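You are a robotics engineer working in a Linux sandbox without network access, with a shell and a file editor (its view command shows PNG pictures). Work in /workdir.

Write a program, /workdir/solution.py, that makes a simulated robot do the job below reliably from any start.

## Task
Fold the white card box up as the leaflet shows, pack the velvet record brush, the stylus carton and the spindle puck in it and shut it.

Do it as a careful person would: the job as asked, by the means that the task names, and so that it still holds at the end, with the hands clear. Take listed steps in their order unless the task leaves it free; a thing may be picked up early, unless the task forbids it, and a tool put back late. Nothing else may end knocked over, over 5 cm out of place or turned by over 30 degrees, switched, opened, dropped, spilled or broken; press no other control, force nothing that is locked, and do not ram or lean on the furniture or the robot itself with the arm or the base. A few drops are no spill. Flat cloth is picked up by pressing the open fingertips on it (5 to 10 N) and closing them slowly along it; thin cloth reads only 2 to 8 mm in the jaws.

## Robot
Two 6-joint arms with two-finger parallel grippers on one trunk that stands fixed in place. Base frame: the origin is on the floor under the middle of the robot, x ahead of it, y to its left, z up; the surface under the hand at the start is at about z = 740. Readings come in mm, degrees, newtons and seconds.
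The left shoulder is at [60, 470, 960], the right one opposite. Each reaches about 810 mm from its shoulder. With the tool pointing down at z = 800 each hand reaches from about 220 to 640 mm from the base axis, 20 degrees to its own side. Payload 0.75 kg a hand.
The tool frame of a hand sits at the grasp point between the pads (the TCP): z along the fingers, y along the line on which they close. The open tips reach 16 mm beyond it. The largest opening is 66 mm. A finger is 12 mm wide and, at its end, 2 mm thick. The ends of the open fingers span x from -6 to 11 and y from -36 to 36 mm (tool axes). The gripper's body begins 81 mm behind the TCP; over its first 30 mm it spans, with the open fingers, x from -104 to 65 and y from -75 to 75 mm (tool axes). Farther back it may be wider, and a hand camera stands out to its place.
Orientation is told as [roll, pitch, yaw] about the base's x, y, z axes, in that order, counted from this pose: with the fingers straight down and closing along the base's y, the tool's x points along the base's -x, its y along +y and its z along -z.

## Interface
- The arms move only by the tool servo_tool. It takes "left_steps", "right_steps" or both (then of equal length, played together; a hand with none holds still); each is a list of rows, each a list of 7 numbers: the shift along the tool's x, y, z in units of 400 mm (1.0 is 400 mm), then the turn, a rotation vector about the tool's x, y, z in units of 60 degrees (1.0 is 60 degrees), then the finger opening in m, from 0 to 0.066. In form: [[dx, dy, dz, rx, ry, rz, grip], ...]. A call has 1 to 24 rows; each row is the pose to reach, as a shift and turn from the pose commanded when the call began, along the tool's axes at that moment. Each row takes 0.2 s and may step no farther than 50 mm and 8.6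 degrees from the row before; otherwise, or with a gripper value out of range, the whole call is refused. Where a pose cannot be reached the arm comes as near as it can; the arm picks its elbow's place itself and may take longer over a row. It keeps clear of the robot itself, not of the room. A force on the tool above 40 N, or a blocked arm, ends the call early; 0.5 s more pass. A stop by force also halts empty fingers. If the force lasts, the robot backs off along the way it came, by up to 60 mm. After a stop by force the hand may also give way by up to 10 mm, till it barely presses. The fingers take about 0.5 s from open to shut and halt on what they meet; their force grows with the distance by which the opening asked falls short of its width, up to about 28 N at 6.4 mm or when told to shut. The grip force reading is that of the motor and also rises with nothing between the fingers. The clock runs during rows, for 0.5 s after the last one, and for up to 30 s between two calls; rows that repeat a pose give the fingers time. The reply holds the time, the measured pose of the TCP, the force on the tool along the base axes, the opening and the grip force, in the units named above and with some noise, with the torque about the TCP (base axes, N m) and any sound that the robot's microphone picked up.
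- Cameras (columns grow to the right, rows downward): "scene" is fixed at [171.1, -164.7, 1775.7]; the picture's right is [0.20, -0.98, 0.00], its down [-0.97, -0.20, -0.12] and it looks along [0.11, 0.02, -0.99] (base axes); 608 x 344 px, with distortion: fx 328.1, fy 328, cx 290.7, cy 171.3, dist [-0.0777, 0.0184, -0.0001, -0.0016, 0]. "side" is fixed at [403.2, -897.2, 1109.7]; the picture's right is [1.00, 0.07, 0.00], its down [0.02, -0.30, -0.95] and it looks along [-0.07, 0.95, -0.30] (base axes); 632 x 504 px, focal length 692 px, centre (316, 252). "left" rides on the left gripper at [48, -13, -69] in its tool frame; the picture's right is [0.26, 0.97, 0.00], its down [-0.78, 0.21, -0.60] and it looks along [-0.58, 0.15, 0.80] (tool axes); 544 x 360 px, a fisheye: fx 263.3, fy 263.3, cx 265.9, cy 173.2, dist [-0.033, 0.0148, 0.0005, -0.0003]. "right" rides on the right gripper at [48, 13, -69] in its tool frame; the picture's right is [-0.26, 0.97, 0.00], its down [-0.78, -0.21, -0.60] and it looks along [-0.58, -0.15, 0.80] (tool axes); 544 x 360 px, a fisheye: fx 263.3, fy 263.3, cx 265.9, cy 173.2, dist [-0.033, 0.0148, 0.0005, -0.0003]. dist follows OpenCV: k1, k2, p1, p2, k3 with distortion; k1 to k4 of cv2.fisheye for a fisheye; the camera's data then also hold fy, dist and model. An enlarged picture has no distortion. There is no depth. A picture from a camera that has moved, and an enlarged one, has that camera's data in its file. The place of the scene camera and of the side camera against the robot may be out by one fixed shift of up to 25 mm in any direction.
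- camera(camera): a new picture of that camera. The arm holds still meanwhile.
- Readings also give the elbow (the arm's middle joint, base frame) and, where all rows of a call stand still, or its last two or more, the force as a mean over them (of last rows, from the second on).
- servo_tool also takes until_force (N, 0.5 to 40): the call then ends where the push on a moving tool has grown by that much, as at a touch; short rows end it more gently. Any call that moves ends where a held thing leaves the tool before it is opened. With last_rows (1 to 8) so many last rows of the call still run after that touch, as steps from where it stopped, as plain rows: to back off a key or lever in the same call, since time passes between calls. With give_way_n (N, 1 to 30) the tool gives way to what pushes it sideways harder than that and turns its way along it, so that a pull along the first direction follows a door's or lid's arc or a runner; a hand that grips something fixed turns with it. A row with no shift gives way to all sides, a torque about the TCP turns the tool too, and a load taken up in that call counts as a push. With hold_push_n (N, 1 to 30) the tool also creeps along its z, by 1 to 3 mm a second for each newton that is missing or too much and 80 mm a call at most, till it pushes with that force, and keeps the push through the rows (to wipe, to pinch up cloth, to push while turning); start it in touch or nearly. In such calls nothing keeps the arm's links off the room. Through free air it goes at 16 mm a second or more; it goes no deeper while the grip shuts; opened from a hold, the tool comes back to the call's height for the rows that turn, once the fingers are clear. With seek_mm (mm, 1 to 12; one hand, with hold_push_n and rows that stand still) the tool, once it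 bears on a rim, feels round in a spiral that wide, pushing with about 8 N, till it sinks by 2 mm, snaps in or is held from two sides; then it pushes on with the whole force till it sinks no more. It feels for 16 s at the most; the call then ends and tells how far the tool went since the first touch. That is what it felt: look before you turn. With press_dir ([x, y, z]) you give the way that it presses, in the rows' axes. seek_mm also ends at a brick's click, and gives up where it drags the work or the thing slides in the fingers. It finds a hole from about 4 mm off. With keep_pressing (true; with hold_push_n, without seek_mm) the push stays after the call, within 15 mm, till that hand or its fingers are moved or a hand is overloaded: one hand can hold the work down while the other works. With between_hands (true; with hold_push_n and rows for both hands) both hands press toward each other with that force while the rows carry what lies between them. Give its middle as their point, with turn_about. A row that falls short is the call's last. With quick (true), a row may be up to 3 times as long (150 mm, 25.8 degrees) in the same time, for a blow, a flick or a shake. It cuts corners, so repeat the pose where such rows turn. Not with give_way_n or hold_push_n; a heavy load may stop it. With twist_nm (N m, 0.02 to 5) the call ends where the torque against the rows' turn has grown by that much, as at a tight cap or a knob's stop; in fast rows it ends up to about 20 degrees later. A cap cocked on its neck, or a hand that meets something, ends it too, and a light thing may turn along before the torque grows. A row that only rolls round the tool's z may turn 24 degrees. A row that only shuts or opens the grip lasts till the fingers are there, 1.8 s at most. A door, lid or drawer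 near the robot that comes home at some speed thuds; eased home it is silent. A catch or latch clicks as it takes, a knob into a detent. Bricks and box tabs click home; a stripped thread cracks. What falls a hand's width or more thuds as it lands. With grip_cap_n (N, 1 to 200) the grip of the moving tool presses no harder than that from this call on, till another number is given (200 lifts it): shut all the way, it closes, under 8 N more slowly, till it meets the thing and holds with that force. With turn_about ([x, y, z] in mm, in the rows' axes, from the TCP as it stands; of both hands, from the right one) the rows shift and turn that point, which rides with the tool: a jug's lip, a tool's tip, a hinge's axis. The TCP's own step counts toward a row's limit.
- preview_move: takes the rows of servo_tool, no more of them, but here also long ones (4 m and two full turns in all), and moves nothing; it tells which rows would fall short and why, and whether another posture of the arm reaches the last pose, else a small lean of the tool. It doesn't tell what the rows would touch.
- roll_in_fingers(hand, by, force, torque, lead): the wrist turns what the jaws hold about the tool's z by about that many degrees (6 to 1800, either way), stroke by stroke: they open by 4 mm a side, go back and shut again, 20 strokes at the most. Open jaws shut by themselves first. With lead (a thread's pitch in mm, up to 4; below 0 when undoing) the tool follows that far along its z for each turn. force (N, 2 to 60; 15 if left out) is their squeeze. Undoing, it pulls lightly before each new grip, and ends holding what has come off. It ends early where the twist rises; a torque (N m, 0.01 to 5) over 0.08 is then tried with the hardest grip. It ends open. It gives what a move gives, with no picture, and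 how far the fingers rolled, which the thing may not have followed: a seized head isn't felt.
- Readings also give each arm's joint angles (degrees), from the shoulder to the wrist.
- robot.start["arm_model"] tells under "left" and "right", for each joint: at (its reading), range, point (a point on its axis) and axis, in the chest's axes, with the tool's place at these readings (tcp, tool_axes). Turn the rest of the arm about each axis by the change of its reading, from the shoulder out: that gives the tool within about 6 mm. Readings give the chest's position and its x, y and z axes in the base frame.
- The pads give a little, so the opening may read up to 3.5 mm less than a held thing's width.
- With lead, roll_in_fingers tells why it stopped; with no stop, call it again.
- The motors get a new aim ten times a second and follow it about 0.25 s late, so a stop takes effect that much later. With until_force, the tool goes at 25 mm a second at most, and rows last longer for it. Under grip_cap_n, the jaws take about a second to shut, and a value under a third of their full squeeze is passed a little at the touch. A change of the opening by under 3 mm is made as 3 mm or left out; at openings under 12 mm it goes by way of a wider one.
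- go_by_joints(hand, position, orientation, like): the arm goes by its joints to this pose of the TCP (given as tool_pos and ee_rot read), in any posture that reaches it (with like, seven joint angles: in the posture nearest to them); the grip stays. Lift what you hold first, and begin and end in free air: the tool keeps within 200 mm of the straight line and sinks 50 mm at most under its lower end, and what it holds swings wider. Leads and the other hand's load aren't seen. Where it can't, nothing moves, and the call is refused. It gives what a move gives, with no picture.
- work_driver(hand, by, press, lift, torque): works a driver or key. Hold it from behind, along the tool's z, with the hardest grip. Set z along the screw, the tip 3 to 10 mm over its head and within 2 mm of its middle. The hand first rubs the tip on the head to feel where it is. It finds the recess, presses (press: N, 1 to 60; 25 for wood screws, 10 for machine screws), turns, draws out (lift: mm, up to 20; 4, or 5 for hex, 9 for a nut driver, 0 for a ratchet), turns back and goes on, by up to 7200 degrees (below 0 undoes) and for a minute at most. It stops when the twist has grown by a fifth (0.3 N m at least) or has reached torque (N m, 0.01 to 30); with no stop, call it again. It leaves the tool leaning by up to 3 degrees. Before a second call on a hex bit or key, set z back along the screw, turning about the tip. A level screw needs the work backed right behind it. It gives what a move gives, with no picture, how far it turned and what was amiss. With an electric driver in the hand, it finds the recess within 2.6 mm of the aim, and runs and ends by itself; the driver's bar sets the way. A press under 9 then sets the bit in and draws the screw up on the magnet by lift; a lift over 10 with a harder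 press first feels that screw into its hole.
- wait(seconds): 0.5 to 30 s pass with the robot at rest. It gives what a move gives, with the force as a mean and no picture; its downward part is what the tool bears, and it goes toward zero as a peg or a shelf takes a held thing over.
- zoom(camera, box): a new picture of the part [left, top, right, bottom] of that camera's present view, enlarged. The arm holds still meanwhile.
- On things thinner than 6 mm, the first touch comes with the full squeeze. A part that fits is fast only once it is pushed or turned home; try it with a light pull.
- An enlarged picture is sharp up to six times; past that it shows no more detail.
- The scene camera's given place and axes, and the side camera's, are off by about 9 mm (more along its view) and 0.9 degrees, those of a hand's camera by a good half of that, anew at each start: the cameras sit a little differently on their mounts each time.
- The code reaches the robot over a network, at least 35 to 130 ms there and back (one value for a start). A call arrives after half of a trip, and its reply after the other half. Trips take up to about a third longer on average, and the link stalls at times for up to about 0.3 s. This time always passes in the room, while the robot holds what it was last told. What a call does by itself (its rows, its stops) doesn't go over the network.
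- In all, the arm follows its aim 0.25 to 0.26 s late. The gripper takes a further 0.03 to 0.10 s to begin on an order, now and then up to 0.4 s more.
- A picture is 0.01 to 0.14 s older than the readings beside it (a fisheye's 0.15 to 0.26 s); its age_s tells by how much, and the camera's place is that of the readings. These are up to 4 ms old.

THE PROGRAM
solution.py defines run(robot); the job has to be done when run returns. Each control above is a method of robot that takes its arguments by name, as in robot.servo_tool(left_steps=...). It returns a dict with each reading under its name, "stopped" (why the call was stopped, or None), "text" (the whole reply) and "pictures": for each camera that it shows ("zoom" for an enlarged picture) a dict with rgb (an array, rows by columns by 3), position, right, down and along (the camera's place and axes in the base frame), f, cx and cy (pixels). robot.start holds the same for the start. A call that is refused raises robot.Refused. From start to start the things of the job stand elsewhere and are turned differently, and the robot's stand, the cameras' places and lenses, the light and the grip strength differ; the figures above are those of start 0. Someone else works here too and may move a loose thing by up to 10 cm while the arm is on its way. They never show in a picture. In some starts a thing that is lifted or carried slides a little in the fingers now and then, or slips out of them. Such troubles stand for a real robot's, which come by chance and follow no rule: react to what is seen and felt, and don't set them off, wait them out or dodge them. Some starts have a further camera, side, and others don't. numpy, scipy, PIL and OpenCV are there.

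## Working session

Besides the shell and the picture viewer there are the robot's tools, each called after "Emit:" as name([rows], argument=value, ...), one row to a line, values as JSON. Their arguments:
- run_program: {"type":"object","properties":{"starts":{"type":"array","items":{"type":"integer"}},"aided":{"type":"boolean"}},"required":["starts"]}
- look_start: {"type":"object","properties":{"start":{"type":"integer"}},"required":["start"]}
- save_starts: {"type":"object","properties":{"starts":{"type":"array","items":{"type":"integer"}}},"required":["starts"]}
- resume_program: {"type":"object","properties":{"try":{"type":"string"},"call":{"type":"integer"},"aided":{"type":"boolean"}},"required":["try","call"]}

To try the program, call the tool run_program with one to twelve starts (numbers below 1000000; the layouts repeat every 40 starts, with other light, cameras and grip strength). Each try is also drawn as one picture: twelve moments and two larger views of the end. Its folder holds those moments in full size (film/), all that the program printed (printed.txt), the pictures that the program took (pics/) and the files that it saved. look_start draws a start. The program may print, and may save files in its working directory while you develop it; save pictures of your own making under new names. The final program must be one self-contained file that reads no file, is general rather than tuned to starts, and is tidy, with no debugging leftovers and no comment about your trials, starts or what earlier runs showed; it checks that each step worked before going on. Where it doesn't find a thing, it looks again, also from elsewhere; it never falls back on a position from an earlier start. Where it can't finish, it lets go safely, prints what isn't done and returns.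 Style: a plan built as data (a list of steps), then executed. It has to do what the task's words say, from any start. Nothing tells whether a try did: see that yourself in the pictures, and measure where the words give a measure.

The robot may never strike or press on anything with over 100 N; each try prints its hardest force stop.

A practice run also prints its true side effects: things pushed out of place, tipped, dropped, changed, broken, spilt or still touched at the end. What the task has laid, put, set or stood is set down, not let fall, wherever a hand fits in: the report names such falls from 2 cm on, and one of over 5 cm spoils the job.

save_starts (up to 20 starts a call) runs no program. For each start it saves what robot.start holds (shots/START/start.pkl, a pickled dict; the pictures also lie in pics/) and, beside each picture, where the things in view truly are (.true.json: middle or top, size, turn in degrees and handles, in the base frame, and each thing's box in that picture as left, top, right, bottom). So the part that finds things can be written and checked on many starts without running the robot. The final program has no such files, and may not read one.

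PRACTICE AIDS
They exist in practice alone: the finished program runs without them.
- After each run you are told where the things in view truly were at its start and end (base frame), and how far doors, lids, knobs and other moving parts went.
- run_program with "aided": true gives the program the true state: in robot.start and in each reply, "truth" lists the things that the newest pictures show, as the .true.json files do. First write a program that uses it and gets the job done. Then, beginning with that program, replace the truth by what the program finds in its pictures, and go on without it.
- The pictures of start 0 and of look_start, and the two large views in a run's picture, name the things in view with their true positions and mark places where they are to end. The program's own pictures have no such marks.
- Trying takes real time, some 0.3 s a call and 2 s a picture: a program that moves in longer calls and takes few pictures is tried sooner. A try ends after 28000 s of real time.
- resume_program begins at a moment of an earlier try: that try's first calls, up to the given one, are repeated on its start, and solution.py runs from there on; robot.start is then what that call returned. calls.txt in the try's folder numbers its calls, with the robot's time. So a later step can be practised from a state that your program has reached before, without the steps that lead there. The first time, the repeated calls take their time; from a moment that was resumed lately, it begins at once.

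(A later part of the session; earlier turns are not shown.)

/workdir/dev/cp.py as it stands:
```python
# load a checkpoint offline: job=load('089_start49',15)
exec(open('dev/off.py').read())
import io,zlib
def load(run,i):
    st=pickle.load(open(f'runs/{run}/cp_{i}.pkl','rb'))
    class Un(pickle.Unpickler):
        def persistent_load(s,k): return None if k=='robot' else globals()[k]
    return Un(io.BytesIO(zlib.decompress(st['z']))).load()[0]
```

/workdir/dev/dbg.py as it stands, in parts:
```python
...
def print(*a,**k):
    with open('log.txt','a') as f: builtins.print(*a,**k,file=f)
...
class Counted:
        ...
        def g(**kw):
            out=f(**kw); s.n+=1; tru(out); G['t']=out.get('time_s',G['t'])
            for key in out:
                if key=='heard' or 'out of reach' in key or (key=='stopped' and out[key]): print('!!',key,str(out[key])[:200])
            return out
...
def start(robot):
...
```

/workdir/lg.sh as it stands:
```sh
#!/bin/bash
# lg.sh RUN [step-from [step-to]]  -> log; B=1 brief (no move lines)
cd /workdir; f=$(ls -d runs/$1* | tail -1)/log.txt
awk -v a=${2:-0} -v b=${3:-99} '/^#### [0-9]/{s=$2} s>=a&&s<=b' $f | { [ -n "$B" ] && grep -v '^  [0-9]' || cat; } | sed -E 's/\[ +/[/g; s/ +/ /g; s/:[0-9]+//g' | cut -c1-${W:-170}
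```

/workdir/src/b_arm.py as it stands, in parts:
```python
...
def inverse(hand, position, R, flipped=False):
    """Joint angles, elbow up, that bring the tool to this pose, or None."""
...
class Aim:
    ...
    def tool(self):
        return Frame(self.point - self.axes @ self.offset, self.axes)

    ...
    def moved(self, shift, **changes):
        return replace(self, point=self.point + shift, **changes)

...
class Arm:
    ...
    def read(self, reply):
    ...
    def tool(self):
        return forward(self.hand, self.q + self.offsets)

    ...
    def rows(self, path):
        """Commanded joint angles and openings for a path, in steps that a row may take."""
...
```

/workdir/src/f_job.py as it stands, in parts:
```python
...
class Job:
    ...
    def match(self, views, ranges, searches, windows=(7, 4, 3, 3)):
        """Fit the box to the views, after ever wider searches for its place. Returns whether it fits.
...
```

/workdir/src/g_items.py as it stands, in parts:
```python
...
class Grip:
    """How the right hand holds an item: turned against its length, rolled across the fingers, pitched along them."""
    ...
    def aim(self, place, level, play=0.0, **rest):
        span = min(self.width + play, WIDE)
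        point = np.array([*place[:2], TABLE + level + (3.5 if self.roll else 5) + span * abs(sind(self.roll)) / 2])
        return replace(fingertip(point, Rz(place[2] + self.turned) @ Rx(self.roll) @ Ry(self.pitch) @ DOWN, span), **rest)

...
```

```bash
cd /workdir; python3 dev/sm.py 093 | cut -c1-1100
```

```text
===== runs/093_start120
2@36 <39 weak 126/166> | 3@55 g:carton,0,0,0 | 4@78 slide 13>13 67>31 97>49 137>71 154>92 | 5@156 slide 38>14 68>32 96>48 137>71 145>89 158>94 | 6@240 slide 96>47 162>90 | 7@280 95>47 159>88 | 8@303 94>46 168>93 | 9@327 94>46 169>94 | 10@350 24/11>6/0 33/9>11/0 | 11@375 90>45 slip click 90>90 | 12@414 44>17 153>91 | 13@441 slide 43>17 80>38 151>89 slip slip slip slip {A stroke on the left wing broke off: stopped in row 4 (left hand): the held thing left the tool; the commanded} 162>97 | 14@513 44>17 80>39 114>57 | 15@549 39>14 [BWest5] [LIDest6] slip 89/64>41/35 [BWest45] [LIDest29] | 16@577 g:brush,0,0,0 | 17@597 g:carton,0,0,0 | 18@617 g:puck,180,0,-16 | 19@635 90/60>89/60 90/68>90/68 88/88>87/88 92>92 [LIDest88] DONE BW=88 LID=92 FL=87 RW=91 LW=96 RS=90 LS=90 (395, -11, 741, -3, 0)
===== runs/093_start121
3@56 g:puck,0,0,0 g:brush,0,0,0 g:carton,90,0,-24 | 4@108 slide slide 12>12 64>29 91>45 !!stopped stopped in row 1 (left hand): the force on the tool passed its limit at 41 N (t 139>83 155>93 | 5@199 slide 39>14 67>31 96>50 137>71 150>91 | 6@274 slide 95>47 159>88 | 7@314 93>46 158>88 | 8@338 96>47 169>94 | 9@361 93>46 167>93 | 10@385 25/10>6/0 33/8>11/0 | 11@410 90>46 click 90>90 | 12@445 44>18 83>40 158>94 | 13@483 44>18 82>41 159>95 | 14@518 42>17 81>39 113>57 | 15@553 -2>-2 -1/38>-1/14 [BWest6] [LIDest6] slip 90/69>43/35 [BWest54] [LIDest18] | 16@582 g:brush,0,0,0 | 17@602 g:carton,0,0,0 | 18@624 g:puck,0,0,0 | 19@644 [BWest48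] [LIDest28] slip 90/59>90/59 67>67 89/90>87/90 92>92 [LIDest88] DONE BW=88 LID=92 FL=87 RW=94 LW=94 RS=90 LS=90 (409, -5, 741, 1, 0)
===== runs/093_start122
3@60 g:carton,0,0,0 g:brush,0,0,0 | 4@97 slide 36>13 65>30 96>49 138>71 slip 157>93 | 5@172 37>14 66>30 slip 94>50 138>72 149>90 | 6@236 slide 94>46 160>88 | 7@275 92>45 159>89 | 8@298 94>46 169>93 | 9@321 96>48 169>92 | 10@346 24/10>6/0 35/5>12/-0 | 11@370 89>44 slip click 90>90 | 12@409 43>17 81>40 160>96 | 13@446 44>18 82>40 157>94 | 14@481 44>18 81>40 114>57 | 15@514 slide 42>15 91/63>44/36 | 16@560 g:brush,0,0,0 unseen:brushr unseen:brushr | 17@592 g:carton,0,0,0 | 18@609 g:puck,0,0,0 | 19@626 90/60>90/60 69>69 88/89>87/89 92>92 [LIDest88] DONE BW=88 LID=92 FL=88 RW=95 LW=94 RS=90 LS=90 (395, -4, 741, 1, 0)
===== runs/093_start123
3@60 g:carton,0,0,0 g:puck,0,0,0 {the fingers have missed the spindle puck} g:brush,0,0,-32 {the right hand does not reach [ 537. -363.  814.]} | 4@126 36>12 64>30 93>47 138>72 144>89 150>92 | 5@198 slide 10>10 46>18 !!stopped stopped in row 2 (left hand): the force on the tool passed its limit at 40 N (t 71>33 99>52 137>71 150>91 | 6@284 slide 94>46 159>88 | 7@322 94>46 159>88 | 8@345 94>46 167>93 | 9@368 93>46 168>93 | 10@391 25/10>6/0 32/9>10/0 | 11@416 90>46 click 90>90 | 12@453 15>15 81>40 160>96 | 13@489 slide 43>18 80>38 154>92 | 14@542 42>17 83>40 110>55 | 15@576 -1>-1 -0/36>-0/12 [BWest6] [LIDest4] slip 90/66>41/34 | 16@604 g:brush,0,0,0 | 17@624 g:carton,0,0,0 | 18@643 g:puck,0,0,0 | 19@660 90/60>90/60 90/69>90/69 89/90>87/90 92>92 [LIDest88] DONE BW=88 LID=92 FL=87 RW=95 LW=92 RS=90 LS=90 (403, 2, 741, 2, 0)
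===== runs/093_start124
3@57 g:puck,0,0,0 | 4@80 slide 36>14 69>32 slip 95>49 137>71 slip slip slip slip {A stroke on the right side broke off: stopped in row 2 (left hand): the held thing left the tool; the commande} 156>92 | 5@161 slide 38>14 69>32 97>48 137>71 152>91 | 6@235 slide 92>45 160>88 | 7@273 91>45 157>87 | 8@296 94>46 169>94 | 9@319 95>47 168>93 | 10@342 26/9>7/-0 34/8>12/-0 | 11@366 90>44 click 90>90 | 12@401 44>18 81>39 157>94 [RWest87] 164>98 | 13@450 slide 45>18 83>40 158>94 | 14@504 44>18 83>41 117>59 | 15@537 39>14 [BWest8] [LIDest5] 91/63>44/35 | 16@564 g:brush,0,0,-8 | 17@581 g:carton,0,0,0 | 18@599 g:puck,0,0,0 {the fingers have missed the spindle puck} g:puck,0,0,0 unseen:puckr g:puck,0,0,0 | 19@633 90/61>89/61 91/68>91/68 90/92>88/92 [BWest91] [LIDest87] DONE BW=88 LID=92 FL=88 RW=98 LW=94 RS=90 LS=90 (407, 4, 741, -1, 0)
===== runs/093_start125
3@61 g:puck,0,0,0 g:brush,0,8,0 | 4@116 slide slide 34>11 63>29 92>46 136>70 144>88 158>95 | 5@216 slide 37>14 65>30 94>47 137>71 148>90 157>96 | 6@299 g:carton,0,0,0 slide 100>49 160>89 | 7@353 95>47 161>89 | 8@376 96>47 170>94 | 9@399 96>47 168>93 | 10@425 25/10>6/0 35/7>12/0 | 11@450 90>46 click 90>90 | 12@487 40>16 81>39 156>93 | 13@523 44>18 83>42 158>94 | 14@561 44>17 81>39 106>53 | 15@594 <601 weak 187/256> -2>-2 36>12 slip 91/64>40/33 [BWest48] [LIDest22] | 16@622 g:brush,0,0,0 | 17@643 g:carton,0,0,0 | 18@663 g:puck,0,0,0 | 19@684 slip 91/58>90/58 68>68 89/91>87/91 DONE BW=88 LID=91 FL=88 RW=93 LW=94 RS=90 LS=91 (409, -13, 741, 4, 0)
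===== runs/093_start126
3@58 g:brush,0,0,0 g:carton,0,0,8 g:puck,180,0,-16 | 4@108 slide 35>13 64>30 93>49 136>70 slip slip slip 156>92 | 5@186 slide slide 37>14 67>31 97>49 137>71 154>92 | 6@275 slide 94>46 161>89 | 7@314 94>47 159>88 | 8@337 95>47 168>93 | 9@360 94>46 168>94 | 10@383 24/11>6/0 33/8>11/0 | 11@407 90>45 click 90>90 | 12@442 39>17 80>39 158>94 | 13@479 slide 43>17 81>41 156>93 | 14@530 43>17 79>38 114>58 | 15@564 -2/39>-2/14 slip 90/69>42/35 | 16@593 g:brush,0,0,0 | 17@613 g:carton,0,0,0 | 18@631 g:puck,0,0,0 | 19@648 slip 90/60>89/60 90/68>90/68 90/90>87/90 92>92 [LIDest87] DONE BW=88 LID=92 FL=87 RW=94 LW=92 RS=90 LS=90 (421, -26, 741, 1, 0)
===== runs/093_start127
3@54 g:carton,0,0,0 g:brush,0,0,-24 | 4@93 slide 7>7 45>18 73>34 101>53 139>74 slip 156>92 | 5@182 slide 37>14 67>32 97>49 139>73 150>90 | 6@260 slide 92>45 159>88 | 7@298 91>45 158>87 | 8@322 92>46 167>93 | 9@345 94>46 166>92 | 10@368 27/8>7/-0 36/6>13/-0 | 11@392 90>45 slip click 90>90 | 12@430 44>18 80>40 159>95 | 13@467 slide 43>17 81>40 158>94 | 14@519 43>17 81>40 105>53 | 15@555 40>14 [BWest4] [LIDest5] 90/62>45/36 | 16@582 g:brush,180,0,0 {the fingers have missed the velvet record brush} g:brush,180,0,0 unseen:brushr unseen:brushr g:brush,0,0,0 | 17@630 g:carton,0,0,0 | 18@650 g:puck,0,0,0 | 19@669 90/60>90/60 69>69 <707 FAIL 258/491> 90/86>61/50 [BWest90] [LIDest69] {the box is not seen where it should be} [BWest50] [BWest50] [BWest50] 51>51 86/65>85/65 87/72>87/72 87/89>87/89 92>92 [LIDest88] DONE BW=88 LID=92 FL=87 RW=95 LW=94 RS=90 LS=90 (396, 1, 741, 0, 0)
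===== runs/093_start128
3@57 g:carton,0,0,0 g:puck,0,0,0 | 4@95 12>12 66>30 94>47 138>71 153>91 | 5@155 slide 37>13 66>30 94>48 137>70 152>91 | 6@229 slide 97>48 162>89 | 7@266 96>47 161>89 | 8@289 94>46 168>93 | 9@312 95>46 168>93 | 10@335 24/10>6/0 33/9>11/0 | 11@359 90>46 click 90>90 | 12@395 slide 41>16 81>39 154>93 | 13@448 slide slide 44>18 81>40 152>90 158>94 | 14@527 44>18 82>40 114>57 | 15@562 -2>-2 36>12 slip 90/65>43/36 | 16@590 g:brush,180,0,0 | 17@610 g:carton,0,0,0 | 18@629 g:puck,0,0,0 | 19@649 90/60>90/60 69>69 88/90>87/90 92>92 [LIDest87] DONE BW=88 LID=92 FL=88 RW=92 LW=94 RS=90 LS=90 (403, -6, 741, -2, 0)
===== runs/093_start129
3@57 g:brush,0,-15,0 g:carton,0,0,0 | 4@95 slide 36>13 66>31 99>52 138>73 slip 158>93 | 5@172 slide 38>14 68>32 105>54 137>72 154>92 | 6@246 slide 91>45 159>88 | 7@284 92>46 158>88 | 8@307 96>47 169>94 | 9@330 94>46 167>93 | 10@353 25/9>6/0 34/7>12/-0 | 11@378 88>44 click 90>90 | 12@415 42>18 83>41 160>96 | 13@451 slide 44>18 81>41 158>94 | 14@505 42>16 82>41 113>57 | 15@539 38>13 [BWest5] [LIDest7] 91/63>44/35 | 16@566 g:brush,0,0,-8 | 17@585 g:carton,0,0,0 | 18@603 g:puck,0,0,0 | 19@623 90/59>90/59 69>69 89/91>87/91 92>92 [BWest91] [LIDest87] DONE BW=88 LID=92 FL=87 RW=95 LW=94 RS=90 LS=90 (407, 0, 741, -1, 0)
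```

```bash
cd /workdir && ./lg.sh 093_start127 19 | cut -c1-230 | head -60
```

```text
#### 19 shut the lid call 669 t=1520.3
 670 travel<watch l [-3. 310.3 244.8] e [-1.5 0.3 -0.2] F [9 -5 2] o66.0/0.0 
 672 travel<watch r [1.2 -269.4 149.9] e [-0.1 0.6 -0.1] F [9 6 -1] o65.7/0.1 
* 674 look<do l+r ok 216/232 at [400.7 3. -0. ] d[6.7 -4. -0. ] WT=86(-4~0.2) IW=94(+4~0.2)
 675 travel<hover r [-1. -82. 117.8] e [-1. -1.3 -2.2] F [-1 -1 4] o65.7/0.1 
* 677 look<approach r+l ok 195/205 at [400.4 3.3 -0.2] d[6.4 -3.7 -0.2] WT=86(-4~0.2) IW=94(+4~0.2)
 678 travel<press r [-1.2 -77.4 61.5] e [-1.2 -1.4 -0.8] F [-2 -2 4] o13.9/0.0 
 679 press<hold_down r [-0.8 -75.9 56.6] e [-0.8 0.1 0.3] F [2 -1 13] o15.2/3.6 box=(394,8,741,1,0)
* 680 look<bring_over l ok 85/88 at [401.2 3.7 0. ] d[7.2 -4.3 -1. ] WT=86(-4~0.2) IW=94(+4~0.2)
 681 travel<bring_over l [-0.3 238.9 76.8] e [-0.3 0.6 -0.1] F [2 -1 3] o59.8/0.1 FW=90.5
 682 bring_over<do l [-0.4 128.6 65.2] e [-0.4 0.2 -1.7] F [-6 4 5] o59.8/0.1 
 683 bring_over<do l [0.5 46.2 82.1] e [0.5 1.9 -1.2] F [-5 7 3] o59.8/0.1 BW=90.5 LID=52.6
 684 let_go<unhook r [-1.3 -131. 77. ] e [0.5 0.2 0.3] F [8 4 -7] o13.9/0.1 FW=89.5 LID=53.7
 685 bring_over<do l [0.7 40.3 77.6] e [0.7 -0.4 -0.1] F [-6 6 6] o59.8/0.6 box=(394,6,741,1,0) LID=60.5
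 686 travel<watch r [-1.4 -271.7 149.9] e [-1.3 -1.7 -0.1] F [1 1 -6] o66.0/0.1 
* 687 look<bring_over r ok 142/145 at [401.5 1.2 -0.1] d[6.5 -3.8 -0.1] WT=86(-4~0.2) IW=94(+4~0.2) LID=62(-1~1.8)
 688 tuck<do l [0.2 40.9 70.9] e [-0.3 1. -1.7] F [-6 6 3] o53.0/0.2 puck=(422,-33,751,-102,0) LID=69.1
* 689 look<tuck r ok 155/158 at [401.6 1. -0.2] d[6.6 -4. -0.2] WT=86(-4~0.2) IW=94(+4~0.2) LID=69(-0~1.2)
 690 travel<tuck r [-0.9 -115.4 97. ] e [-0.9 -0.3 -0.3] F [0 -1 3] o0.0/24.6 brush=(378,20,753,0,0) carton=(364,-26,752,-90,0)
 691 tuck<do r [-0. -90.3 91.9] e [-0. -0.3 -0.5] F [-7 -7 3] o0.0/25.2 
 692 tuck<do l [-2.7 39.8 69.9] e [-3.2 -0.4 -3.4] F [3 -3 4] o53.0/0.3 box=(393,4,741,1,0) brush=(376,20,753,0,0) carton=(362,-26,752,-89,0) puck=(420,-33,751,-102,0) LI
 692 tuck<do r [-0.8 -84.5 89.1] e [-0.8 -0.7 -1.9] F [-7 -7 3] o0.0/24.7 
 693 tuck<do l [-2.8 40.1 69.4] e [-3.3 -0.1 -3.9] F [2 2 5] o53.0/0.0 BW=89.6 LID=72.1 FL=71.9
 693 tuck<do r [-0.6 -78.1 84.8] e [-0.6 -0.6 -1.4] F [-7 -9 2] o0.0/24.2 
 694 tuck<do l [-3. 40.3 68.9] e [-3.5 0.1 -4.4] F [1 3 4] o53.3/0.8 BW=87.0 LID=76.3 FL=83.4
 694 tuck<do r [-0.5 -70. 84. ] e [-0.5 0.3 0.8] F [-7 -9 2] o0.0/24.6 
 695 tuck<do l [-1.8 41.5 68.6] e [-2.3 1.7 -4. ] F [-8 13 6] o53.0/0.0 BW=86.1 LBE=89.4 RBE=89.4
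 695 tuck<do r [4. -68.3 82.9] e [4. -3.7 3.2] F [-6 -15 8] o0.0/25.0 
 696 tuck<do l [-1.4 40.3 68.9] e [-1.9 1.7 -0.7] F [-8 13 9] o52.7/0.1 box=(394,6,741,1,0) puck=(422,-32,751,-102,0) FW=90.5 BW=87.8 LID=75.2 FL=87.3
 696 tuck<do r [6.7 -71.7 74.9] e [6.7 -4.7 5.3] F [1 -9 11] o0.0/25.1 
 697 tuck<do l [-1.2 38.3 69.1] e [-1.7 0.5 2.3] F [-11 15 12] o52.4/0.1 brush=(378,21,753,1,0) BW=90.5 LID=72.2 FL=91.1
 697 tuck<do r [8.2 -75. 65.9] e [8.2 -5.2 5.4] F [3 -9 10] o0.0/25.4 
 698 tuck<do l [-1.4 39.2 64.2] e [-1.9 1.7 -1.5] F [-4 3 4] o53.0/0.6 FW=89.5 BW=87.8 LID=81.4 FL=61.1
 698 tuck<do r [1. -84. 62.8] e [1. -0.3 0.3] F [7 6 -5] o0.0/25.1 
 699 tuck<do r [0.3 -113. 91.7] e [0.3 0.8 -0.7] F [8 6 -6] o0.0/24.9 FL=53.5
 700 tuck<do l [-1.6 38.3 60.5] e [-2.1 1.4 -1.9] F [-7 7 4] o53.3/0.6 LID=85.7 FL=49.6
 701 tuck<do l [-1.3 37.5 59.8] e [-1.8 0.9 -1.1] F [-8 8 5] o53.0/0.9 BW=89.1 FL=47.6
 702 tuck<do l [1. 38.9 69.2] e [0.5 0.3 2.4] F [3 -3 -4] o53.0/0.1 box=(396,5,741,0,0) carton=(364,-25,752,-90,0) LID=74.3
 703 tuck<do l [1.9 69.3 127.6] e [1.4 0.8 0.7] F [8 -8 -5] o53.0/0.0 box=(396,3,741,0,0) brush=(379,19,753,0,0) carton=(365,-27,752,-90,0) puck=(423,-35,752,-102,0) BW=6
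 704 travel<watch l [-2.2 311.3 246.3] e [-1.4 1.3 1.3] F [7 -2 -2] o66.0/0.0 LID=50.0
 705 travel<watch r [0.1 -270.6 149.2] e [-0.6 -0.6 -0.8] F [1 0 -4] o66.0/0.0 
* 707 look<do l+r FAIL 258/491 at [401.6 1. -0.2] d[5.6 -2. -0.2] RBE=93(-3~2.9) LBE=92(-2~3.4) WT=86(-4~0.2) IW=94(+4~0.2) BW=90(-30~1.0) LID=69(-19~1.2) FL=54(-7~1.6)
While trying to shut the lid: the box is not seen where it should be
* 709 look<look_again l+r ok 364/453 at [402.6 -0.8 0.1] d[6.6 -3.8 0.1] RBE=93(-3~3.3) LBE=92(-2~3.7) WT=86(-4~0.2) IW=94(+4~0.2) BW=50(+10~0.6) LID=51(-1~0.9)
 710 travel<watch l [-1. 311.9 245.6] e [-1.3 1.9 0.6] F [-8 4 -2] o66.0/0.1 
 711 travel<watch r [1.1 -269. 155.5] e [1.4 1. 5.5] F [0 0 -3] o66.0/0.1 
* 713 look<do l+r ok 391/465 at [402.6 -1.1 0.1] d[6.6 -4.1 0.1] RBE=93(-3~3.6) LBE=92(-2~4.0) WT=86(-4~0.2) IW=94(+4~0.2) BW=50(+10~0.5)
 714 travel<hover r [0.1 -78.9 119.7] e [0.1 1.8 -0.3] F [2 0 5] o66.0/0.1 
* 716 look<approach r+l ok 285/336 at [402.7 -1. 0.1] d[6.7 -4. 0.1] WT=86(-4~0.2) IW=94(+4~0.2) BW=50(+10~0.6)
 717 travel<press r [-0.9 -75.4 62.3] e [-0.9 0.6 -0. ] F [-1 -2 5] o14.3/0.1 BW=51.4
 718 press<hold_down r [-1.7 -75.5 56.7] e [-1.7 0.5 0.4] F [4 2 12] o15.5/4.6 
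* 719 look<bring_over l ok 216/241 at [402.6 -1. 0.1] d[6.6 -4. 0.1] WT=86(-4~0.2) IW=94(+4~0.2)
 720 travel<bring_over l [0.8 221.6 82.6] e [0.8 -0.8 0.6] F [1 -2 3] o60.1/0.0 
 721 bring_over<do l [-0.3 111.5 71.3] e [-0.3 -0.9 -0.6] F [-7 4 4] o60.1/0.0 
 722 bring_over<do l [0. 45.2 82.7] e [0. 1.3 0.1] F [-4 6 2] o59.8/0.1 BW=86.4 LID=59.4
 723 let_go<unhook r [0.6 -130. 76.1] e [2.2 0.5 -0.6] F [8 5 -6] o14.3/0.1 
 724 bring_over<do l [0.6 41.2 79.8] e [0.6 0.5 2.2] F [-5 6 4] o60.1/0.0 LID=65.4
 725 travel<watch r [-0.5 -269.4 148.8] e [0. 0.6 -1.2] F [2 0 -6] o66.0/0.1 box=(396,1,742,0,0) brush=(380,17,753,0,0) carton=(365,-29,752,-90,0) BW=85.4
* 726 look<bring_over r ok 147/147 at [402.6 -2.8 -0.1] d[6.6 -3.8 -0.1] WT=86(-4~0.2) IW=94(+4~0.2) BW=87(-2~1.7) LID=64(+2~1.9)
 727 tuck<do l [-0.2 38.2 72.7] e [-0.5 1.5 -1.1] F [-6 8 2] o57.0/0.6 BW=87.3 LID=72.5
```

```bash
cd /workdir && ./lg.sh 093_start128 19 | cut -c1-230 | head -40
```

```text
#### 19 shut the lid call 649 t=1454.0
 651 travel<watch r [3.5 -271.1 150.7] e [-1. -1.1 0.7] F [9 7 0] o65.9/0.0 
* 653 look<do l+r ok 222/232 at [406.9 -1.2 -0.9] d[4.9 0.8 0.1] WT=86(-2~0.2)
 654 travel<hover r [-1.3 -81.2 118.2] e [-1.3 -0.5 -1.8] F [0 0 2] o65.9/0.2 
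* 656 look<approach r+l ok 191/205 at [406.8 -0.9 -0.9] d[4.8 1.1 0.1] WT=86(-2~0.2)
 657 travel<press r [-1.4 -75.9 61.8] e [-1.4 0.1 -0.5] F [-3 -2 4] o13.8/0.1 
 658 press<hold_down r [-1.4 -75.4 56.3] e [-1.4 0.6 0. ] F [1 0 14] o15.0/4.8 
* 659 look<bring_over l ok 81/82 at [407.3 -0.7 -0.7] d[4.3 1.3 0.3] WT=86(-2~0.2)
 660 travel<bring_over l [0.6 239.6 76.5] e [0.6 -0.1 0.5] F [1 0 4] o60.0/0.0 
 661 bring_over<do l [-2.1 129.9 65.7] e [-2.1 0.3 -0.4] F [-7 5 3] o59.8/0.1 IW=94.8
 662 bring_over<do l [0.2 45.7 82.5] e [0.2 1.3 -0.8] F [-5 6 4] o59.8/0.2 BW=90.5 WT=84.6 LID=53.2
 663 let_go<unhook r [-0.7 -130.2 74.9] e [1.4 0.3 -1.4] F [8 5 -6] o13.8/0.1 LID=54.2
 664 bring_over<do l [0.4 41. 78.3] e [0.4 0.3 0.6] F [-6 7 6] o60.0/0.2 LID=60.3
 665 travel<watch r [3.3 -270.4 150.1] e [-0.1 -0.4 0.1] F [0 -1 -7] o65.9/0.0 box=(403,-4,741,-2,0) puck=(430,-38,751,107,0)
* 666 look<bring_over r ok 140/149 at [407.5 -2.5 -1.1] d[4.5 1.5 0.9] LID=62(-1~1.8)
 667 tuck<do l [0. 40.3 71.4] e [-0.3 1.8 -1.7] F [-8 8 4] o54.2/0.6 brush=(386,12,753,-1,0) carton=(368,-38,752,88,0) LID=68.8
* 668 look<tuck r ok 165/168 at [407.8 -3.6 -1.1] d[4.8 1.4 0.9] LID=69(-0~1.2)
 669 travel<tuck r [-1. -114. 95.8] e [-1. -0.5 -1.1] F [2 1 4] o0.0/25.6 box=(403,-6,741,-2,0)
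 670 tuck<do r [-1.1 -89.7 90.6] e [-1.1 -1.3 -1.4] F [-7 -6 2] o0.0/25.3 puck=(430,-40,751,107,0)
 671 tuck<do l [-1.4 37.6 72.6] e [-1.7 -1.2 -1.3] F [0 2 5] o54.2/0.8 FL=68.0
 671 tuck<do r [-0.4 -84.5 88.4] e [-0.4 -0.8 -2.5] F [-7 -7 2] o0.0/26.0 
 672 tuck<do l [-1.5 37.5 72.5] e [-1.8 -1.3 -1.4] F [2 3 5] o54.4/0.4 FL=84.2
 672 tuck<do r [-0.8 -77.6 84.8] e [-0.8 -0. -1.4] F [-7 -9 1] o0.0/25.4 
 673 tuck<do l [-1.5 37.5 72.3] e [-1.7 -1.3 -1.6] F [0 3 6] o54.4/1.1 FL=101.1
 673 tuck<do r [-1. -70.2 81.4] e [-1. 0.1 -1.8] F [-8 -9 3] o0.0/25.9 
 674 tuck<do l [-1.5 38.8 70.8] e [-1.8 0.3 -2.3] F [-5 9 6] o54.1/0.0 BW=87.9 LID=73.0 FL=110.9
 674 tuck<do r [-1. -64. 77.8] e [-1. 0.5 -2. ] F [-8 -9 2] o0.0/25.9 
 675 tuck<do l [-1.9 37.3 68.6] e [-2.1 -0. -1.4] F [-7 9 4] o54.2/0.1 LID=75.7
 675 tuck<do r [-1.2 -66.2 69.5] e [-1.2 0.8 -0. ] F [3 0 4] o0.0/25.4 
 676 tuck<do l [-1.8 36.5 66. ] e [-2. 0. -1.2] F [-7 8 3] o54.2/0.3 LID=79.0 FL=105.3
 676 tuck<do r [-1.1 -69.2 60.7] e [-1.1 0.5 0.2] F [1 -2 4] o0.0/25.6 
 677 tuck<do l [-1.8 37.8 64.2] e [-2.1 1.6 -1.7] F [-7 7 5] o54.2/0.6 BW=86.9 RBE=90.9 LBE=91.0 LID=82.7 FL=92.8
 677 tuck<do r [0.5 -85. 62. ] e [0.5 -1.3 -0.4] F [8 7 -5] o0.0/25.6 
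 678 tuck<do r [-0.1 -115.3 91.5] e [-0.1 -1.6 -1. ] F [8 6 -5] o0.0/25.6 
 679 tuck<do l [-1.8 37. 59.6] e [-2.1 1.5 -3. ] F [-7 7 5] o54.4/0.7 RBE=89.5 LBE=89.5 LID=88.0 FL=90.6
 680 tuck<do l [-1.9 36.4 58. ] e [-2.1 1.2 -3. ] F [-7 7 4] o54.4/1.0 LID=89.8 FL=89.4
 681 tuck<do l [2.2 36.2 69.2] e [1.9 -1. 2.2] F [5 -5 -6] o54.2/0.0 
 682 tuck<do l [0.1 67.1 128. ] e [-0.2 -0.2 1. ] F [9 -9 -4] o54.2/0.0 
 683 travel<watch l [-6.6 310.1 245.5] e [-0.6 0.1 0.5] F [10 -5 1] o65.9/0.1 
 684 travel<watch r [5.7 -270.1 149.5] e [0.4 -0.1 -0.5] F [1 -1 -7] o65.9/0.0 
```

```bash
cd /workdir && cat > dev/tk.py <<'E'
import re,sys,glob
for d in sorted(sum((glob.glob(f'runs/{p}*') for p in sys.argv[1:]),[])):
    try: L=open(d+'/log.txt').read().split('\n')
    except: continue
    st=dict(BW=0,LID=0,FL=0); o=[]; ez=None; rows=[]
    for l in L:
        if l.startswith('  '):
            for k in st:
                m=re.search(r' '+k+r'=(-?[\d.]+)',l)
                if m: st[k]=float(m[1])
            m=re.match(r'\s+(\d+) tuck:\d+<\S+ (\w) \[.*?\] e \[(.*?)\]',l)
            if m:
                e=[float(v) for v in m[3].split()]
                if rows and rows[-1][0]==m[1]: continue
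                rows.append((m[1],f"{180-st['BW']-st['LID']:.1f}/{st['FL']:.0f}"+(f"({e[2]:+.0f})" if m[2]=='l' else '')))
    if rows: print(d[5:],*[r[1] for i,r in enumerate(rows[:12]) if i not in(1,9)])
E
python3 dev/tk.py 089 09; grep -n '"flap"\|"lid"' src/c_box.py
```

```text
089_start52 18.6/54(-3) 18.6/59(-3) 18.3/76(-3) 16.8/85(-4) 16.7/85(-3) 17.0/88(-0) 12.2/98(-1) 8.9/92(-2) 2.2/89(-5) 1.1/88(-4)
089_start58 18.9/54(-3) 19.9/61(-2) 19.9/79(-2) 17.4/91(-3) 16.7/105(-4) 13.8/105(-3) 10.7/102(-3) 10.7/92(-2) 5.1/91(-2) 2.4/89(-3)
089_start80 20.7/57(-1) 19.6/64(-2) 18.1/74(-3) 17.1/87(-4) 17.1/87(-3) 15.1/98(-1) 11.2/100(-1) 8.9/92(-2) 5.2/91(-2) 1.9/89(-3)
089_start81 22.7/55(+0) 19.6/62(-2) 19.6/79(-3) 17.1/87(-3) 17.1/106(-4) 13.9/105(-2) 10.5/101(-2) 10.5/92(-3) 5.1/91(-2) 4.1/91(-2)
089_start85 19.2/58(-3) 19.2/62(-2) 19.2/80(-3) 19.0/94(-3) 16.2/105(-5) 13.9/105(-4) 10.8/102(-3) 10.8/92(-3) 4.5/91(-4) 2.3/89(-4)
091_start49 20.3/0(-2) 20.3/59(-2) 18.8/73(-2) 16.8/85(-2) 16.9/87(-3) 16.9/88(-0) 11.7/96(-1) 10.1/93(-1) 4.5/91(-2) 1.6/89(-3)
092_start95 20.5/56(-1) 20.5/61(-1) 20.5/77(-1) 17.7/86(-1) 16.8/99(-2) 13.4/98(-2) 10.1/92(-2) 10.1/92(-2) 4.6/91(-2) 2.1/89(-3)
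093_start120 21.3/57(-0) 19.2/62(-2) 17.7/78(-3) 17.1/91(-4) 16.4/104(-4) 12.3/103(-2) 9.4/100(-2) 9.4/92(-3) 4.7/90(-3) 4.7/90(-2)
093_start121 22.7/57(+0) 21.2/69(+1) 21.2/86(+1) 21.2/104(-0) 20.5/113(-1) 17.2/115(-0) 13.8/113(+0) 11.8/93(-0) 6.5/91(-2) 3.4/90(-3)
093_start122 20.8/58(-1) 18.7/60(-3) 18.7/77(-3) 17.4/90(-4) 16.6/104(-4) 13.6/104(-2) 10.7/102(-3) 9.8/92(-2) 5.0/91(-3) 3.7/91(-2)
093_start123 20.2/55(-2) 20.2/63(-2) 20.2/79(-2) 19.4/97(-3) 18.4/107(-3) 14.4/107(-2) 11.1/103(-2) 9.6/93(-2) 4.6/90(-4) 2.6/89(-4)
093_start124 20.9/59(-1) 19.6/62(-3) 18.0/77(-4) 16.9/86(-5) 16.8/85(-5) 17.1/89(-1) 12.4/101(-1) 10.0/94(-2) 1.9/90(-5) -0.4/88(-5)
093_start125 21.7/54(-2) 18.8/62(-3) 18.7/78(-4) 17.2/92(-5) 15.2/106(-5) 12.5/106(-4) 9.1/103(-3) 9.1/92(-4) 4.5/90(-4) 2.2/89(-4)
093_start126 21.3/58(+0) 21.3/67(-0) 20.0/83(+0) 20.9/100(+0) 18.6/109(-0) 14.9/108(-0) 11.3/104(-0) 9.5/93(-0) 5.8/91(-1) 2.9/89(-2)
093_start127 20.4/53(-2) 18.7/58(-3) 18.3/72(-4) 16.7/83(-4) 17.6/83(-4) 17.0/87(-1) 17.3/91(+2) 10.8/61(-2) 6.5/50(-2) 5.2/48(-1)
093_start128 20.7/57(-2) 20.7/68(-1) 20.7/84(-1) 20.7/101(-2) 19.1/111(-2) 16.4/111(-1) 13.1/105(-1) 10.4/93(-2) 5.1/91(-3) 3.3/89(-3)
093_start129 20.5/57(-1) 20.5/65(-1) 20.5/82(-1) 19.3/94(-2) 16.6/100(-3) 13.4/100(-3) 10.0/97(-2) 9.1/92(-3) 5.8/91(-2) 2.4/89(-4)
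56:    "lid": Panel("back wall", (0, 134.6), 90, both_halves([(82.3, 134.6), (82.3, 288.8)])),
57:    "right wing": Panel("lid", (82, 228), 0, WING),
58:    "left wing": Panel("lid", (-82, 228), 180, mirrored(WING)),
59:    "flap": Panel("lid", (0, 288.8), 90, both_halves([(77.3, 288.8), (65.8, 333.4)])),
119:        return 180 - self.angle["back wall"] - self.angle["lid"]
```

```bash
cd /workdir && ./lg.sh 093_start123 3 3 | cut -c1-200 | sed -n 18,60p
```

```text
 80 set_down<move_item r [173.9 -380.3 3.9] e [0.4 -1.1 -0.1] F [3 2 4] o37.2/5.3 carton=(514,-260,750,90,0)
 81 set_down<move_item r [172.5 -381.3 3.5] e [-1. -2.1 -1.5] F [2 3 -1] o48.2/0.0 
 82 set_down<move_item r [175.1 -380.1 80.4] e [1.7 -0.9 0.4] F [0 -1 -7] o48.2/0.1 
 83 travel<hover r [172.7 -368.9 85.7] e [0.3 0.3 0.7] F [-12 -8 0] o66.0/0.0 
+ 84 sight<set_down r carton (array([508.5, -270. , -90. ]), np.float64(0.0), array([-5.5, -10. , 0. ]))
> grip spindle puck 0 0 0 [340.5 -193. 0. ] -> [360. -345. 0.] 0.0s
 85 travel<hover r [-12.5 -320.6 84.4] e [0.3 -0. -0.6] F [8 10 -2] o66.0/0.1 
+ 86 sight<pick_up r puck (array([340.5, -195. , 0. ]), np.float64(0.0), array([-2.5, -4. , -58. ]))
 87 travel<pick_up r [-2.6 -321.3 26.7] e [0.1 0.3 -0.3] F [1 2 4] o58.1/0.1 puck=(286,-201,748,-123,0)
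 88 pick_up<move_item r [-2.5 -321.9 5.3] e [0.2 -0.3 0.3] F [2 4 4] o58.1/0.1 
 89 pick_up<move_item r [-3. -323.7 2.7] e [-0.3 -2.2 -2.3] F [-1 0 3] o0.0/13.5 
While trying to make room for folding: the fingers have missed the spindle puck
 90 withdraw<recover r [-2.6 -324. 99.5] e [0.5 -0.4 -0.5] F [-1 -1 -8] o0.0/13.5 
 91 travel<watch l [-29.3 294.3 245.1] e [0.3 0.5 0.1] F [-8 1 -3] o66.0/0.0 
 93 travel<watch r [28.3 -283. 149.9] e [-0.2 0.3 -0.1] F [-8 -11 -1] o66.0/0.1 
* 95 look<look_again l+r ok 601/638 at [375.6 124. -5.7] d[2.6 -4. -0.7]
 96 travel<go_home l [-75.2 300.2 250.2] e [0.8 0.2 0.2] F [10 0 2] o66.0/0.1 
 98 travel<go_home r [9.7 -555.5 249. ] e [-0.2 0.3 -1. ] F [10 3 2] o66.0/0.0 
 101 travel<overview l [-71.3 -65.3 250. ] e [1. 1.7 -0. ] F [-9 13 -5] o66.0/0.0 
 104 travel<overview l [-75.5 300. 250.3] e [0.4 0.1 0.3] F [10 -1 3] o66.0/0.0 
 106 travel<overview r [-60.4 -194.9 250.2] e [-1. 0.5 0.2] F [-7 -14 -6] o66.0/0.0 
 109 travel<overview r [10. -555.6 250. ] e [0.1 0.2 -0. ] F [9 4 3] o66.0/0.1 
* 109 take_stock<do s ok 389/394 at [375.6 124. -5.7] d[2.6 -4. -0.7]
+ 109 take_stock<do s brush (array([610.8, -118.4, 68.8]), np.float64(0.0), array([-0.2, -7.4, -1.2]))
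+ 109 take_stock<do s carton (array([512. , -267.5, -90. ]), np.float64(0.0), array([-2. , -7.5, 0. ]))
+ 109 take_stock<do s puck (array([283.5, -203.5, 0. ]), np.float64(0.0), array([-2.5, -2.5, -57. ]))
> grip velvet record brush 0 0 -32 [610.8 -118.4 68.8] -> [510. -360. 180.] 0.0s
 111 travel<hover r [245.5 -262.5 75.3] e [-0.2 0.2 0.3] F [-14 -8 2] o66.0/0.0 
+ 112 sight<pick_up r brush (array([610.5, -120. , 68.5]), np.float64(0.0), array([-0.5, -9. , -1.5]))
 113 travel<pick_up r [258.7 -218. 28.4] e [0.6 1.3 1.4] F [-9 -7 2] o49.9/0.1 
 114 pick_up<move_item r [258.2 -218.4 5.3] e [0.2 1. 0.3] F [-15 -10 5] o49.9/0.0 
 115 pick_up<move_item r [259.6 -216.9 6.1] e [1.6 2.5 1.1] F [-11 -6 3] o29.3/10.2 
 116 move_item<park r [182.1 -468.9 32.5] e [0.1 -0.7 -0.5] F [22 8 -5] o29.3/10.5 brush=(519,-353,776,-179,0)
 117 set_down<move_item r [181.7 -469.6 11.9] e [-0.3 -1.4 -1.1] F [-18 -6 4] o29.3/10.2 brush=(519,-353,756,-179,0)
 118 set_down<move_item r [183.5 -469.3 6.2] e [1.5 -1.1 2.2] F [-18 -6 6] o29.3/11.0 brush=(520,-353,750,-179,0)
 119 set_down<move_item r [184.8 -469.3 5.3] e [2.8 -1.1 0.3] F [11 4 -1] o40.3/0.0 
 120 set_down<move_item r [183.7 -468.5 81.7] e [1.7 -0.4 1.7] F [3 2 -5] o40.3/0.1 
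While trying to make room for folding: the right hand does not reach [537. -363. 814.]
 121 withdraw<recover r [179.3 -469.4 100.4] e [-0.2 -0.5 0.4] F [-1 0 -6] o52.3/0.0 
 122 travel<watch l [-29.5 295.6 245. ] e [0.1 1. 0. ] F [-9 1 -3] o66.0/0.0 
 124 travel<watch r [28.3 -282.3 150.7] e [-0.1 0.3 0.7] F [9 11 -1] o66.0/0.1 
* 126 look<look_again l+r ok 619/636 at [375.5 124.1 -5.8] d[2.5 -3.9 -0.8]
```

```bash
cd /workdir && grep -B8 -A8 '!! stopped.*force' runs/093_start121/log.txt | cut -c1-260; echo; grep -B8 -A8 '!! stopped.*force' runs/093_start123/log.txt | cut -c1-260
```

```text
* 170 look:1185<do:1836 l+r ok 402/406 at [411.7 106.9  15.2] d[-3.3 -0.1  0.2] RS=44(+1~0.7)
  171 travel:1243<hover:1252 l [99.4 45.  95.5] e [-0.2 -0.   0.5] F [ 13 -14  -2] o65.9/0.1 
  172 travel:1243<press:1266 l [60.5 43.9 11.8] e [-3.6 -1.1  2.8] F [ 2 -2  4] o65.9/0.0 
  173 settle:483<press:1267 l [63.6 45.2  7.4] e [-0.5  0.2 -1.6] F [-11  12   3] o65.9/0.0 
  174 press:1268<set_on:1845 l [64.8 45.2  3. ] e [ 0.8  0.2 -0. ] F [ 4 -5 29] o65.9/0.0 
  175 stroke:1880<do:1827 l [64.6 44.6  3.3] e [-0.2 -0.6  0.3] F [ 6 -1 20] o53.3/3.0 RS=50.5
  176 stroke:1881<do:1827 l [65.7 44.7  4.4] e [ 0.9 -0.5  0.5] F [ 4 -2 26] o17.0/0.1 RS=130.0
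  177 stroke:1884<do:1827 l [65.7 45.   4.4] e [ 0.9 -0.2  0.6] F [ 2  3 23] o13.3/7.7 RS=139.0 RBE=-8.9 RFE=-8.9
!! stopped stopped in row 1 (left hand): the force on the tool passed its limit at 41 N (the readings are from after the stop); the commanded pose is now the measured one
  179 come_off:1861<do:1833 l [73.  44.2 13. ] e [0. 0. 0.] F [-1  2  3] o22.6/0.0 RS=124.5 RBE=0.3 RFE=0.1
  180 come_off:1861<do:1833 l [64.8 44.6  4.5] e [-0.4  0.1 -0.3] F [-3  4 10] o36.3/0.0 LBE=1.0 RS=109.2 RBE=-1.1
  181 come_off:1862<do:1833 l [63.7 43.5 10.7] e [-1.5 -0.9 -2.1] F [-11  12   2] o65.9/0.0 box=(413,106,742,16,0) RS=82.8
  182 travel:1243<hover:1252 l [96.5 44.3 94.3] e [-1.7 -0.1 -0.7] F [ 0  0 -7] o65.9/0.0 
* 184 look:1185<do:1836 l+r ok 353/358 at [410.  106.9  15.4] d[-3.   0.9 -0.6] RS=82(+1~0.4)
  186 travel:1243<watch:1191 r [ -72.3 -261.   150.2] e [-0.4 -0.7  0.2] F [-11  -6  -2] o65.5/0.0 
  188 travel:1243<hover:1252 l [99.5 45.2 93.5] e [-0.1  0.2 -1.5] F [ 7 -7 -4] o65.9/0.0 
  189 travel:1243<press:1266 l [41.8 45.2 11.2] e [-0.8  0.2  2.2] F [ 4 -3  4] o65.9/0.1 

  235 travel:1243<hover:1252 l [-111.4   59.5   95.3] e [-0.1  0.5  0.3] F [ 0  1 -8] o66.0/0.0 
* 237 look:1185<do:1836 l+r ok 459/491 at [415.8  96.1   8.4] d[ 2.8 -4.9 -0.6] LS=18(+0~0.9)
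  238 travel:1243<watch:1191 r [ -43.3 -266.1  156.5] e [1.7 0.2 6.5] F [-10  -9  -2] o66.0/0.0 
  239 travel:1243<hover:1252 l [-97.5  59.2  95.5] e [2.1 1.2 0.5] F [-6  9  1] o66.0/0.0 
  240 travel:1243<press:1266 l [-75.6  58.3   9.4] e [0.5 0.3 0.4] F [1 0 5] o66.0/0.1 
  241 press:1268<set_on:1845 l [-75.5  58.7   2.9] e [ 0.6  0.7 -0.1] F [ 3 -4 21] o66.0/0.1 
  242 stroke:1880<do:1827 l [-76.   58.6   3. ] e [-0.5 -0.1  0.1] F [-5  3 20] o59.8/9.0 
  243 stroke:1881<do:1827 l [-79.4  58.5   4.4] e [-3.9 -0.2  0.7] F [-13  10  21] o50.4/4.4 LS=71.2
!! stopped stopped in row 2 (left hand): the force on the tool passed its limit at 40 N (the readings are from after the stop); the commanded pose is now the measured one
  244 come_off:1861<do:1833 l [-98.4  58.2  25.3] e [0. 0. 0.] F [ 1 -1  5] o58.8/0.2 LS=33.2
  245 come_off:1861<do:1833 l [-78.   58.3   3.9] e [ 0.2 -0.2 -0.1] F [11 -7 11] o60.2/0.0 
  246 come_off:1862<do:1833 l [-77.   57.   11.4] e [ 1.1 -1.5 -0.6] F [  6 -11  -6] o65.8/0.1 
  247 travel:1243<hover:1252 l [-111.4   58.7   94.7] e [-0.3  0.2 -0.3] F [ 0  0 -7] o65.8/0.1 
* 249 look:1185<do:1836 l+r ok 411/422 at [417.2  97.3   8.8] d[ 3.2 -4.7 -1.2] LS=33(+0~0.7)
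  251 travel:1243<watch:1191 r [ -47.9 -266.7  150.4] e [ 0.3 -0.9  0.4] F [-11  -8  -2] o66.0/0.0 
  253 travel:1243<hover:1252 l [-101.    58.9   94.1] e [-1.4  0.9 -0.9] F [-5 10  0] o65.8/0.0 
  254 travel:1243<press:1266 l [-71.1  58.8   8.4] e [-0.5  0.8 -0.6] F [ 2 -3  4] o65.8/0.0 
```

```bash
cd /workdir && cat > dev/t30.py <<'E'
exec(open('dev/cp.py').read())
job=load('093_start123',2); it=job.items[0]; g=Grip(it,0,0,-32); a=g.aim([510,-360,180],0); arm=job.arms['right']
for p in (a,a.moved(75*Z),a.moved(a.axes@[10,0,-80])): print(p.point,inverse('right',p.tool.origin,p.axes)-arm.offsets)
E
python3 dev/t30.py; python3 -c "
import pickle
s=pickle.load(open('shots/0/start.pkl','rb'))
for h in ('left','right'): print([j['range'] for j in s['arm_model'][h]['joints']] if 'joints' in s['arm_model'][h] else s['arm_model'][h])"
```

```text
[ 510. -360.  745.] [  13.05   61.86   51.      3.89   96.45 -168.06]
[ 510. -360.  820.] [  13.05   54.71   50.21    4.08  104.35 -167.21]
{'at': [57.09, 46.18, 0.0, 26.86, 0.15, 107.81, 56.92], 'range': [[-175.0, 175.0], [-104.0, 70.0], [0.0, 0.0], [2.0, 178.0], [-175.0, 175.0], [-105.0, 126.0], [-175.0, 175.0]], 'point': [[60.0, 470.0, -48.1], [60.0, 470.0, 0.0], [60.0, 470.0, 0.0], [200.0, 253.7, 164.8], [303.9, 93.1, 223.1], [355.9, 12.8, 252.3], [354.8, 13.9, 147.6]], 'axis': [[0.0, 0.0, -1.0], [0.8395, 0.5433, 0.0], [0.0, 0.0, 0.0], [0.8395, 0.5433, 0.0], [-0.5197, 0.803, -0.2917], [0.8399, 0.5427, -0.0024], [0.0101, -0.0112, 0.9999]], 'slides': [False, False, False, False, False, False, False], 'tcp': [354.0, 15.0, 52.6], 'tool_axes': [[-1.0, 0.0029, 0.0093], [0.003, 0.9999, 0.0111], [-0.0093, 0.0112, -0.9999]]}
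{'at': [16.03, -6.1, 0.0, 103.94, -0.07, 82.67, 16.32], 'range': [[-175.0, 175.0], [-104.0, 70.0], [0.0, 0.0], [2.0, 178.0], [-175.0, 175.0], [-105.0, 126.0], [-175.0, 175.0]], 'point': [[60.0, -470.0, -48.0], [60.0, -470.0, 0.0], [60.0, -470.0, 0.0], [86.2, -462.5, 304.6], [276.7, -407.7, 277.4], [371.9, -380.4, 263.8], [371.0, -380.7, 159.0]], 'axis': [[0.0, 0.0, 1.0], [-0.2762, 0.9611, 0.0], [0.0, 0.0, 0.0], [-0.2762, 0.9611, 0.0], [0.9521, 0.2736, -0.1363], [-0.2764, 0.9611, -0.0011], [-0.0081, -0.0035, -1.0]], 'slides': [False, False, False, False, False, False, False], 'tcp': [370.4, -381.1, 64.0], 'tool_axes': [[-1.0, 0.0057, 0.0073], [0.0057, 1.0, -0.0036], [-0.0073, -0.0035, -1.0]]}Traceback (most recent call last):
  File "/workdir/dev/t30.py", line 3, in <module>
    for p in (a,a.moved(75*Z),a.moved(a.axes@[10,0,-80])): print(p.point,inverse('right',p.tool.origin,p.axes)-arm.offsets)
                                                                         ~~~~~~~~~~~~~~~~~~~~~~~~~~~~~~~~~~~~~^~~~~~~~~~~~
TypeError: unsupported operand type(s) for -: 'NoneType' and 'float'
```

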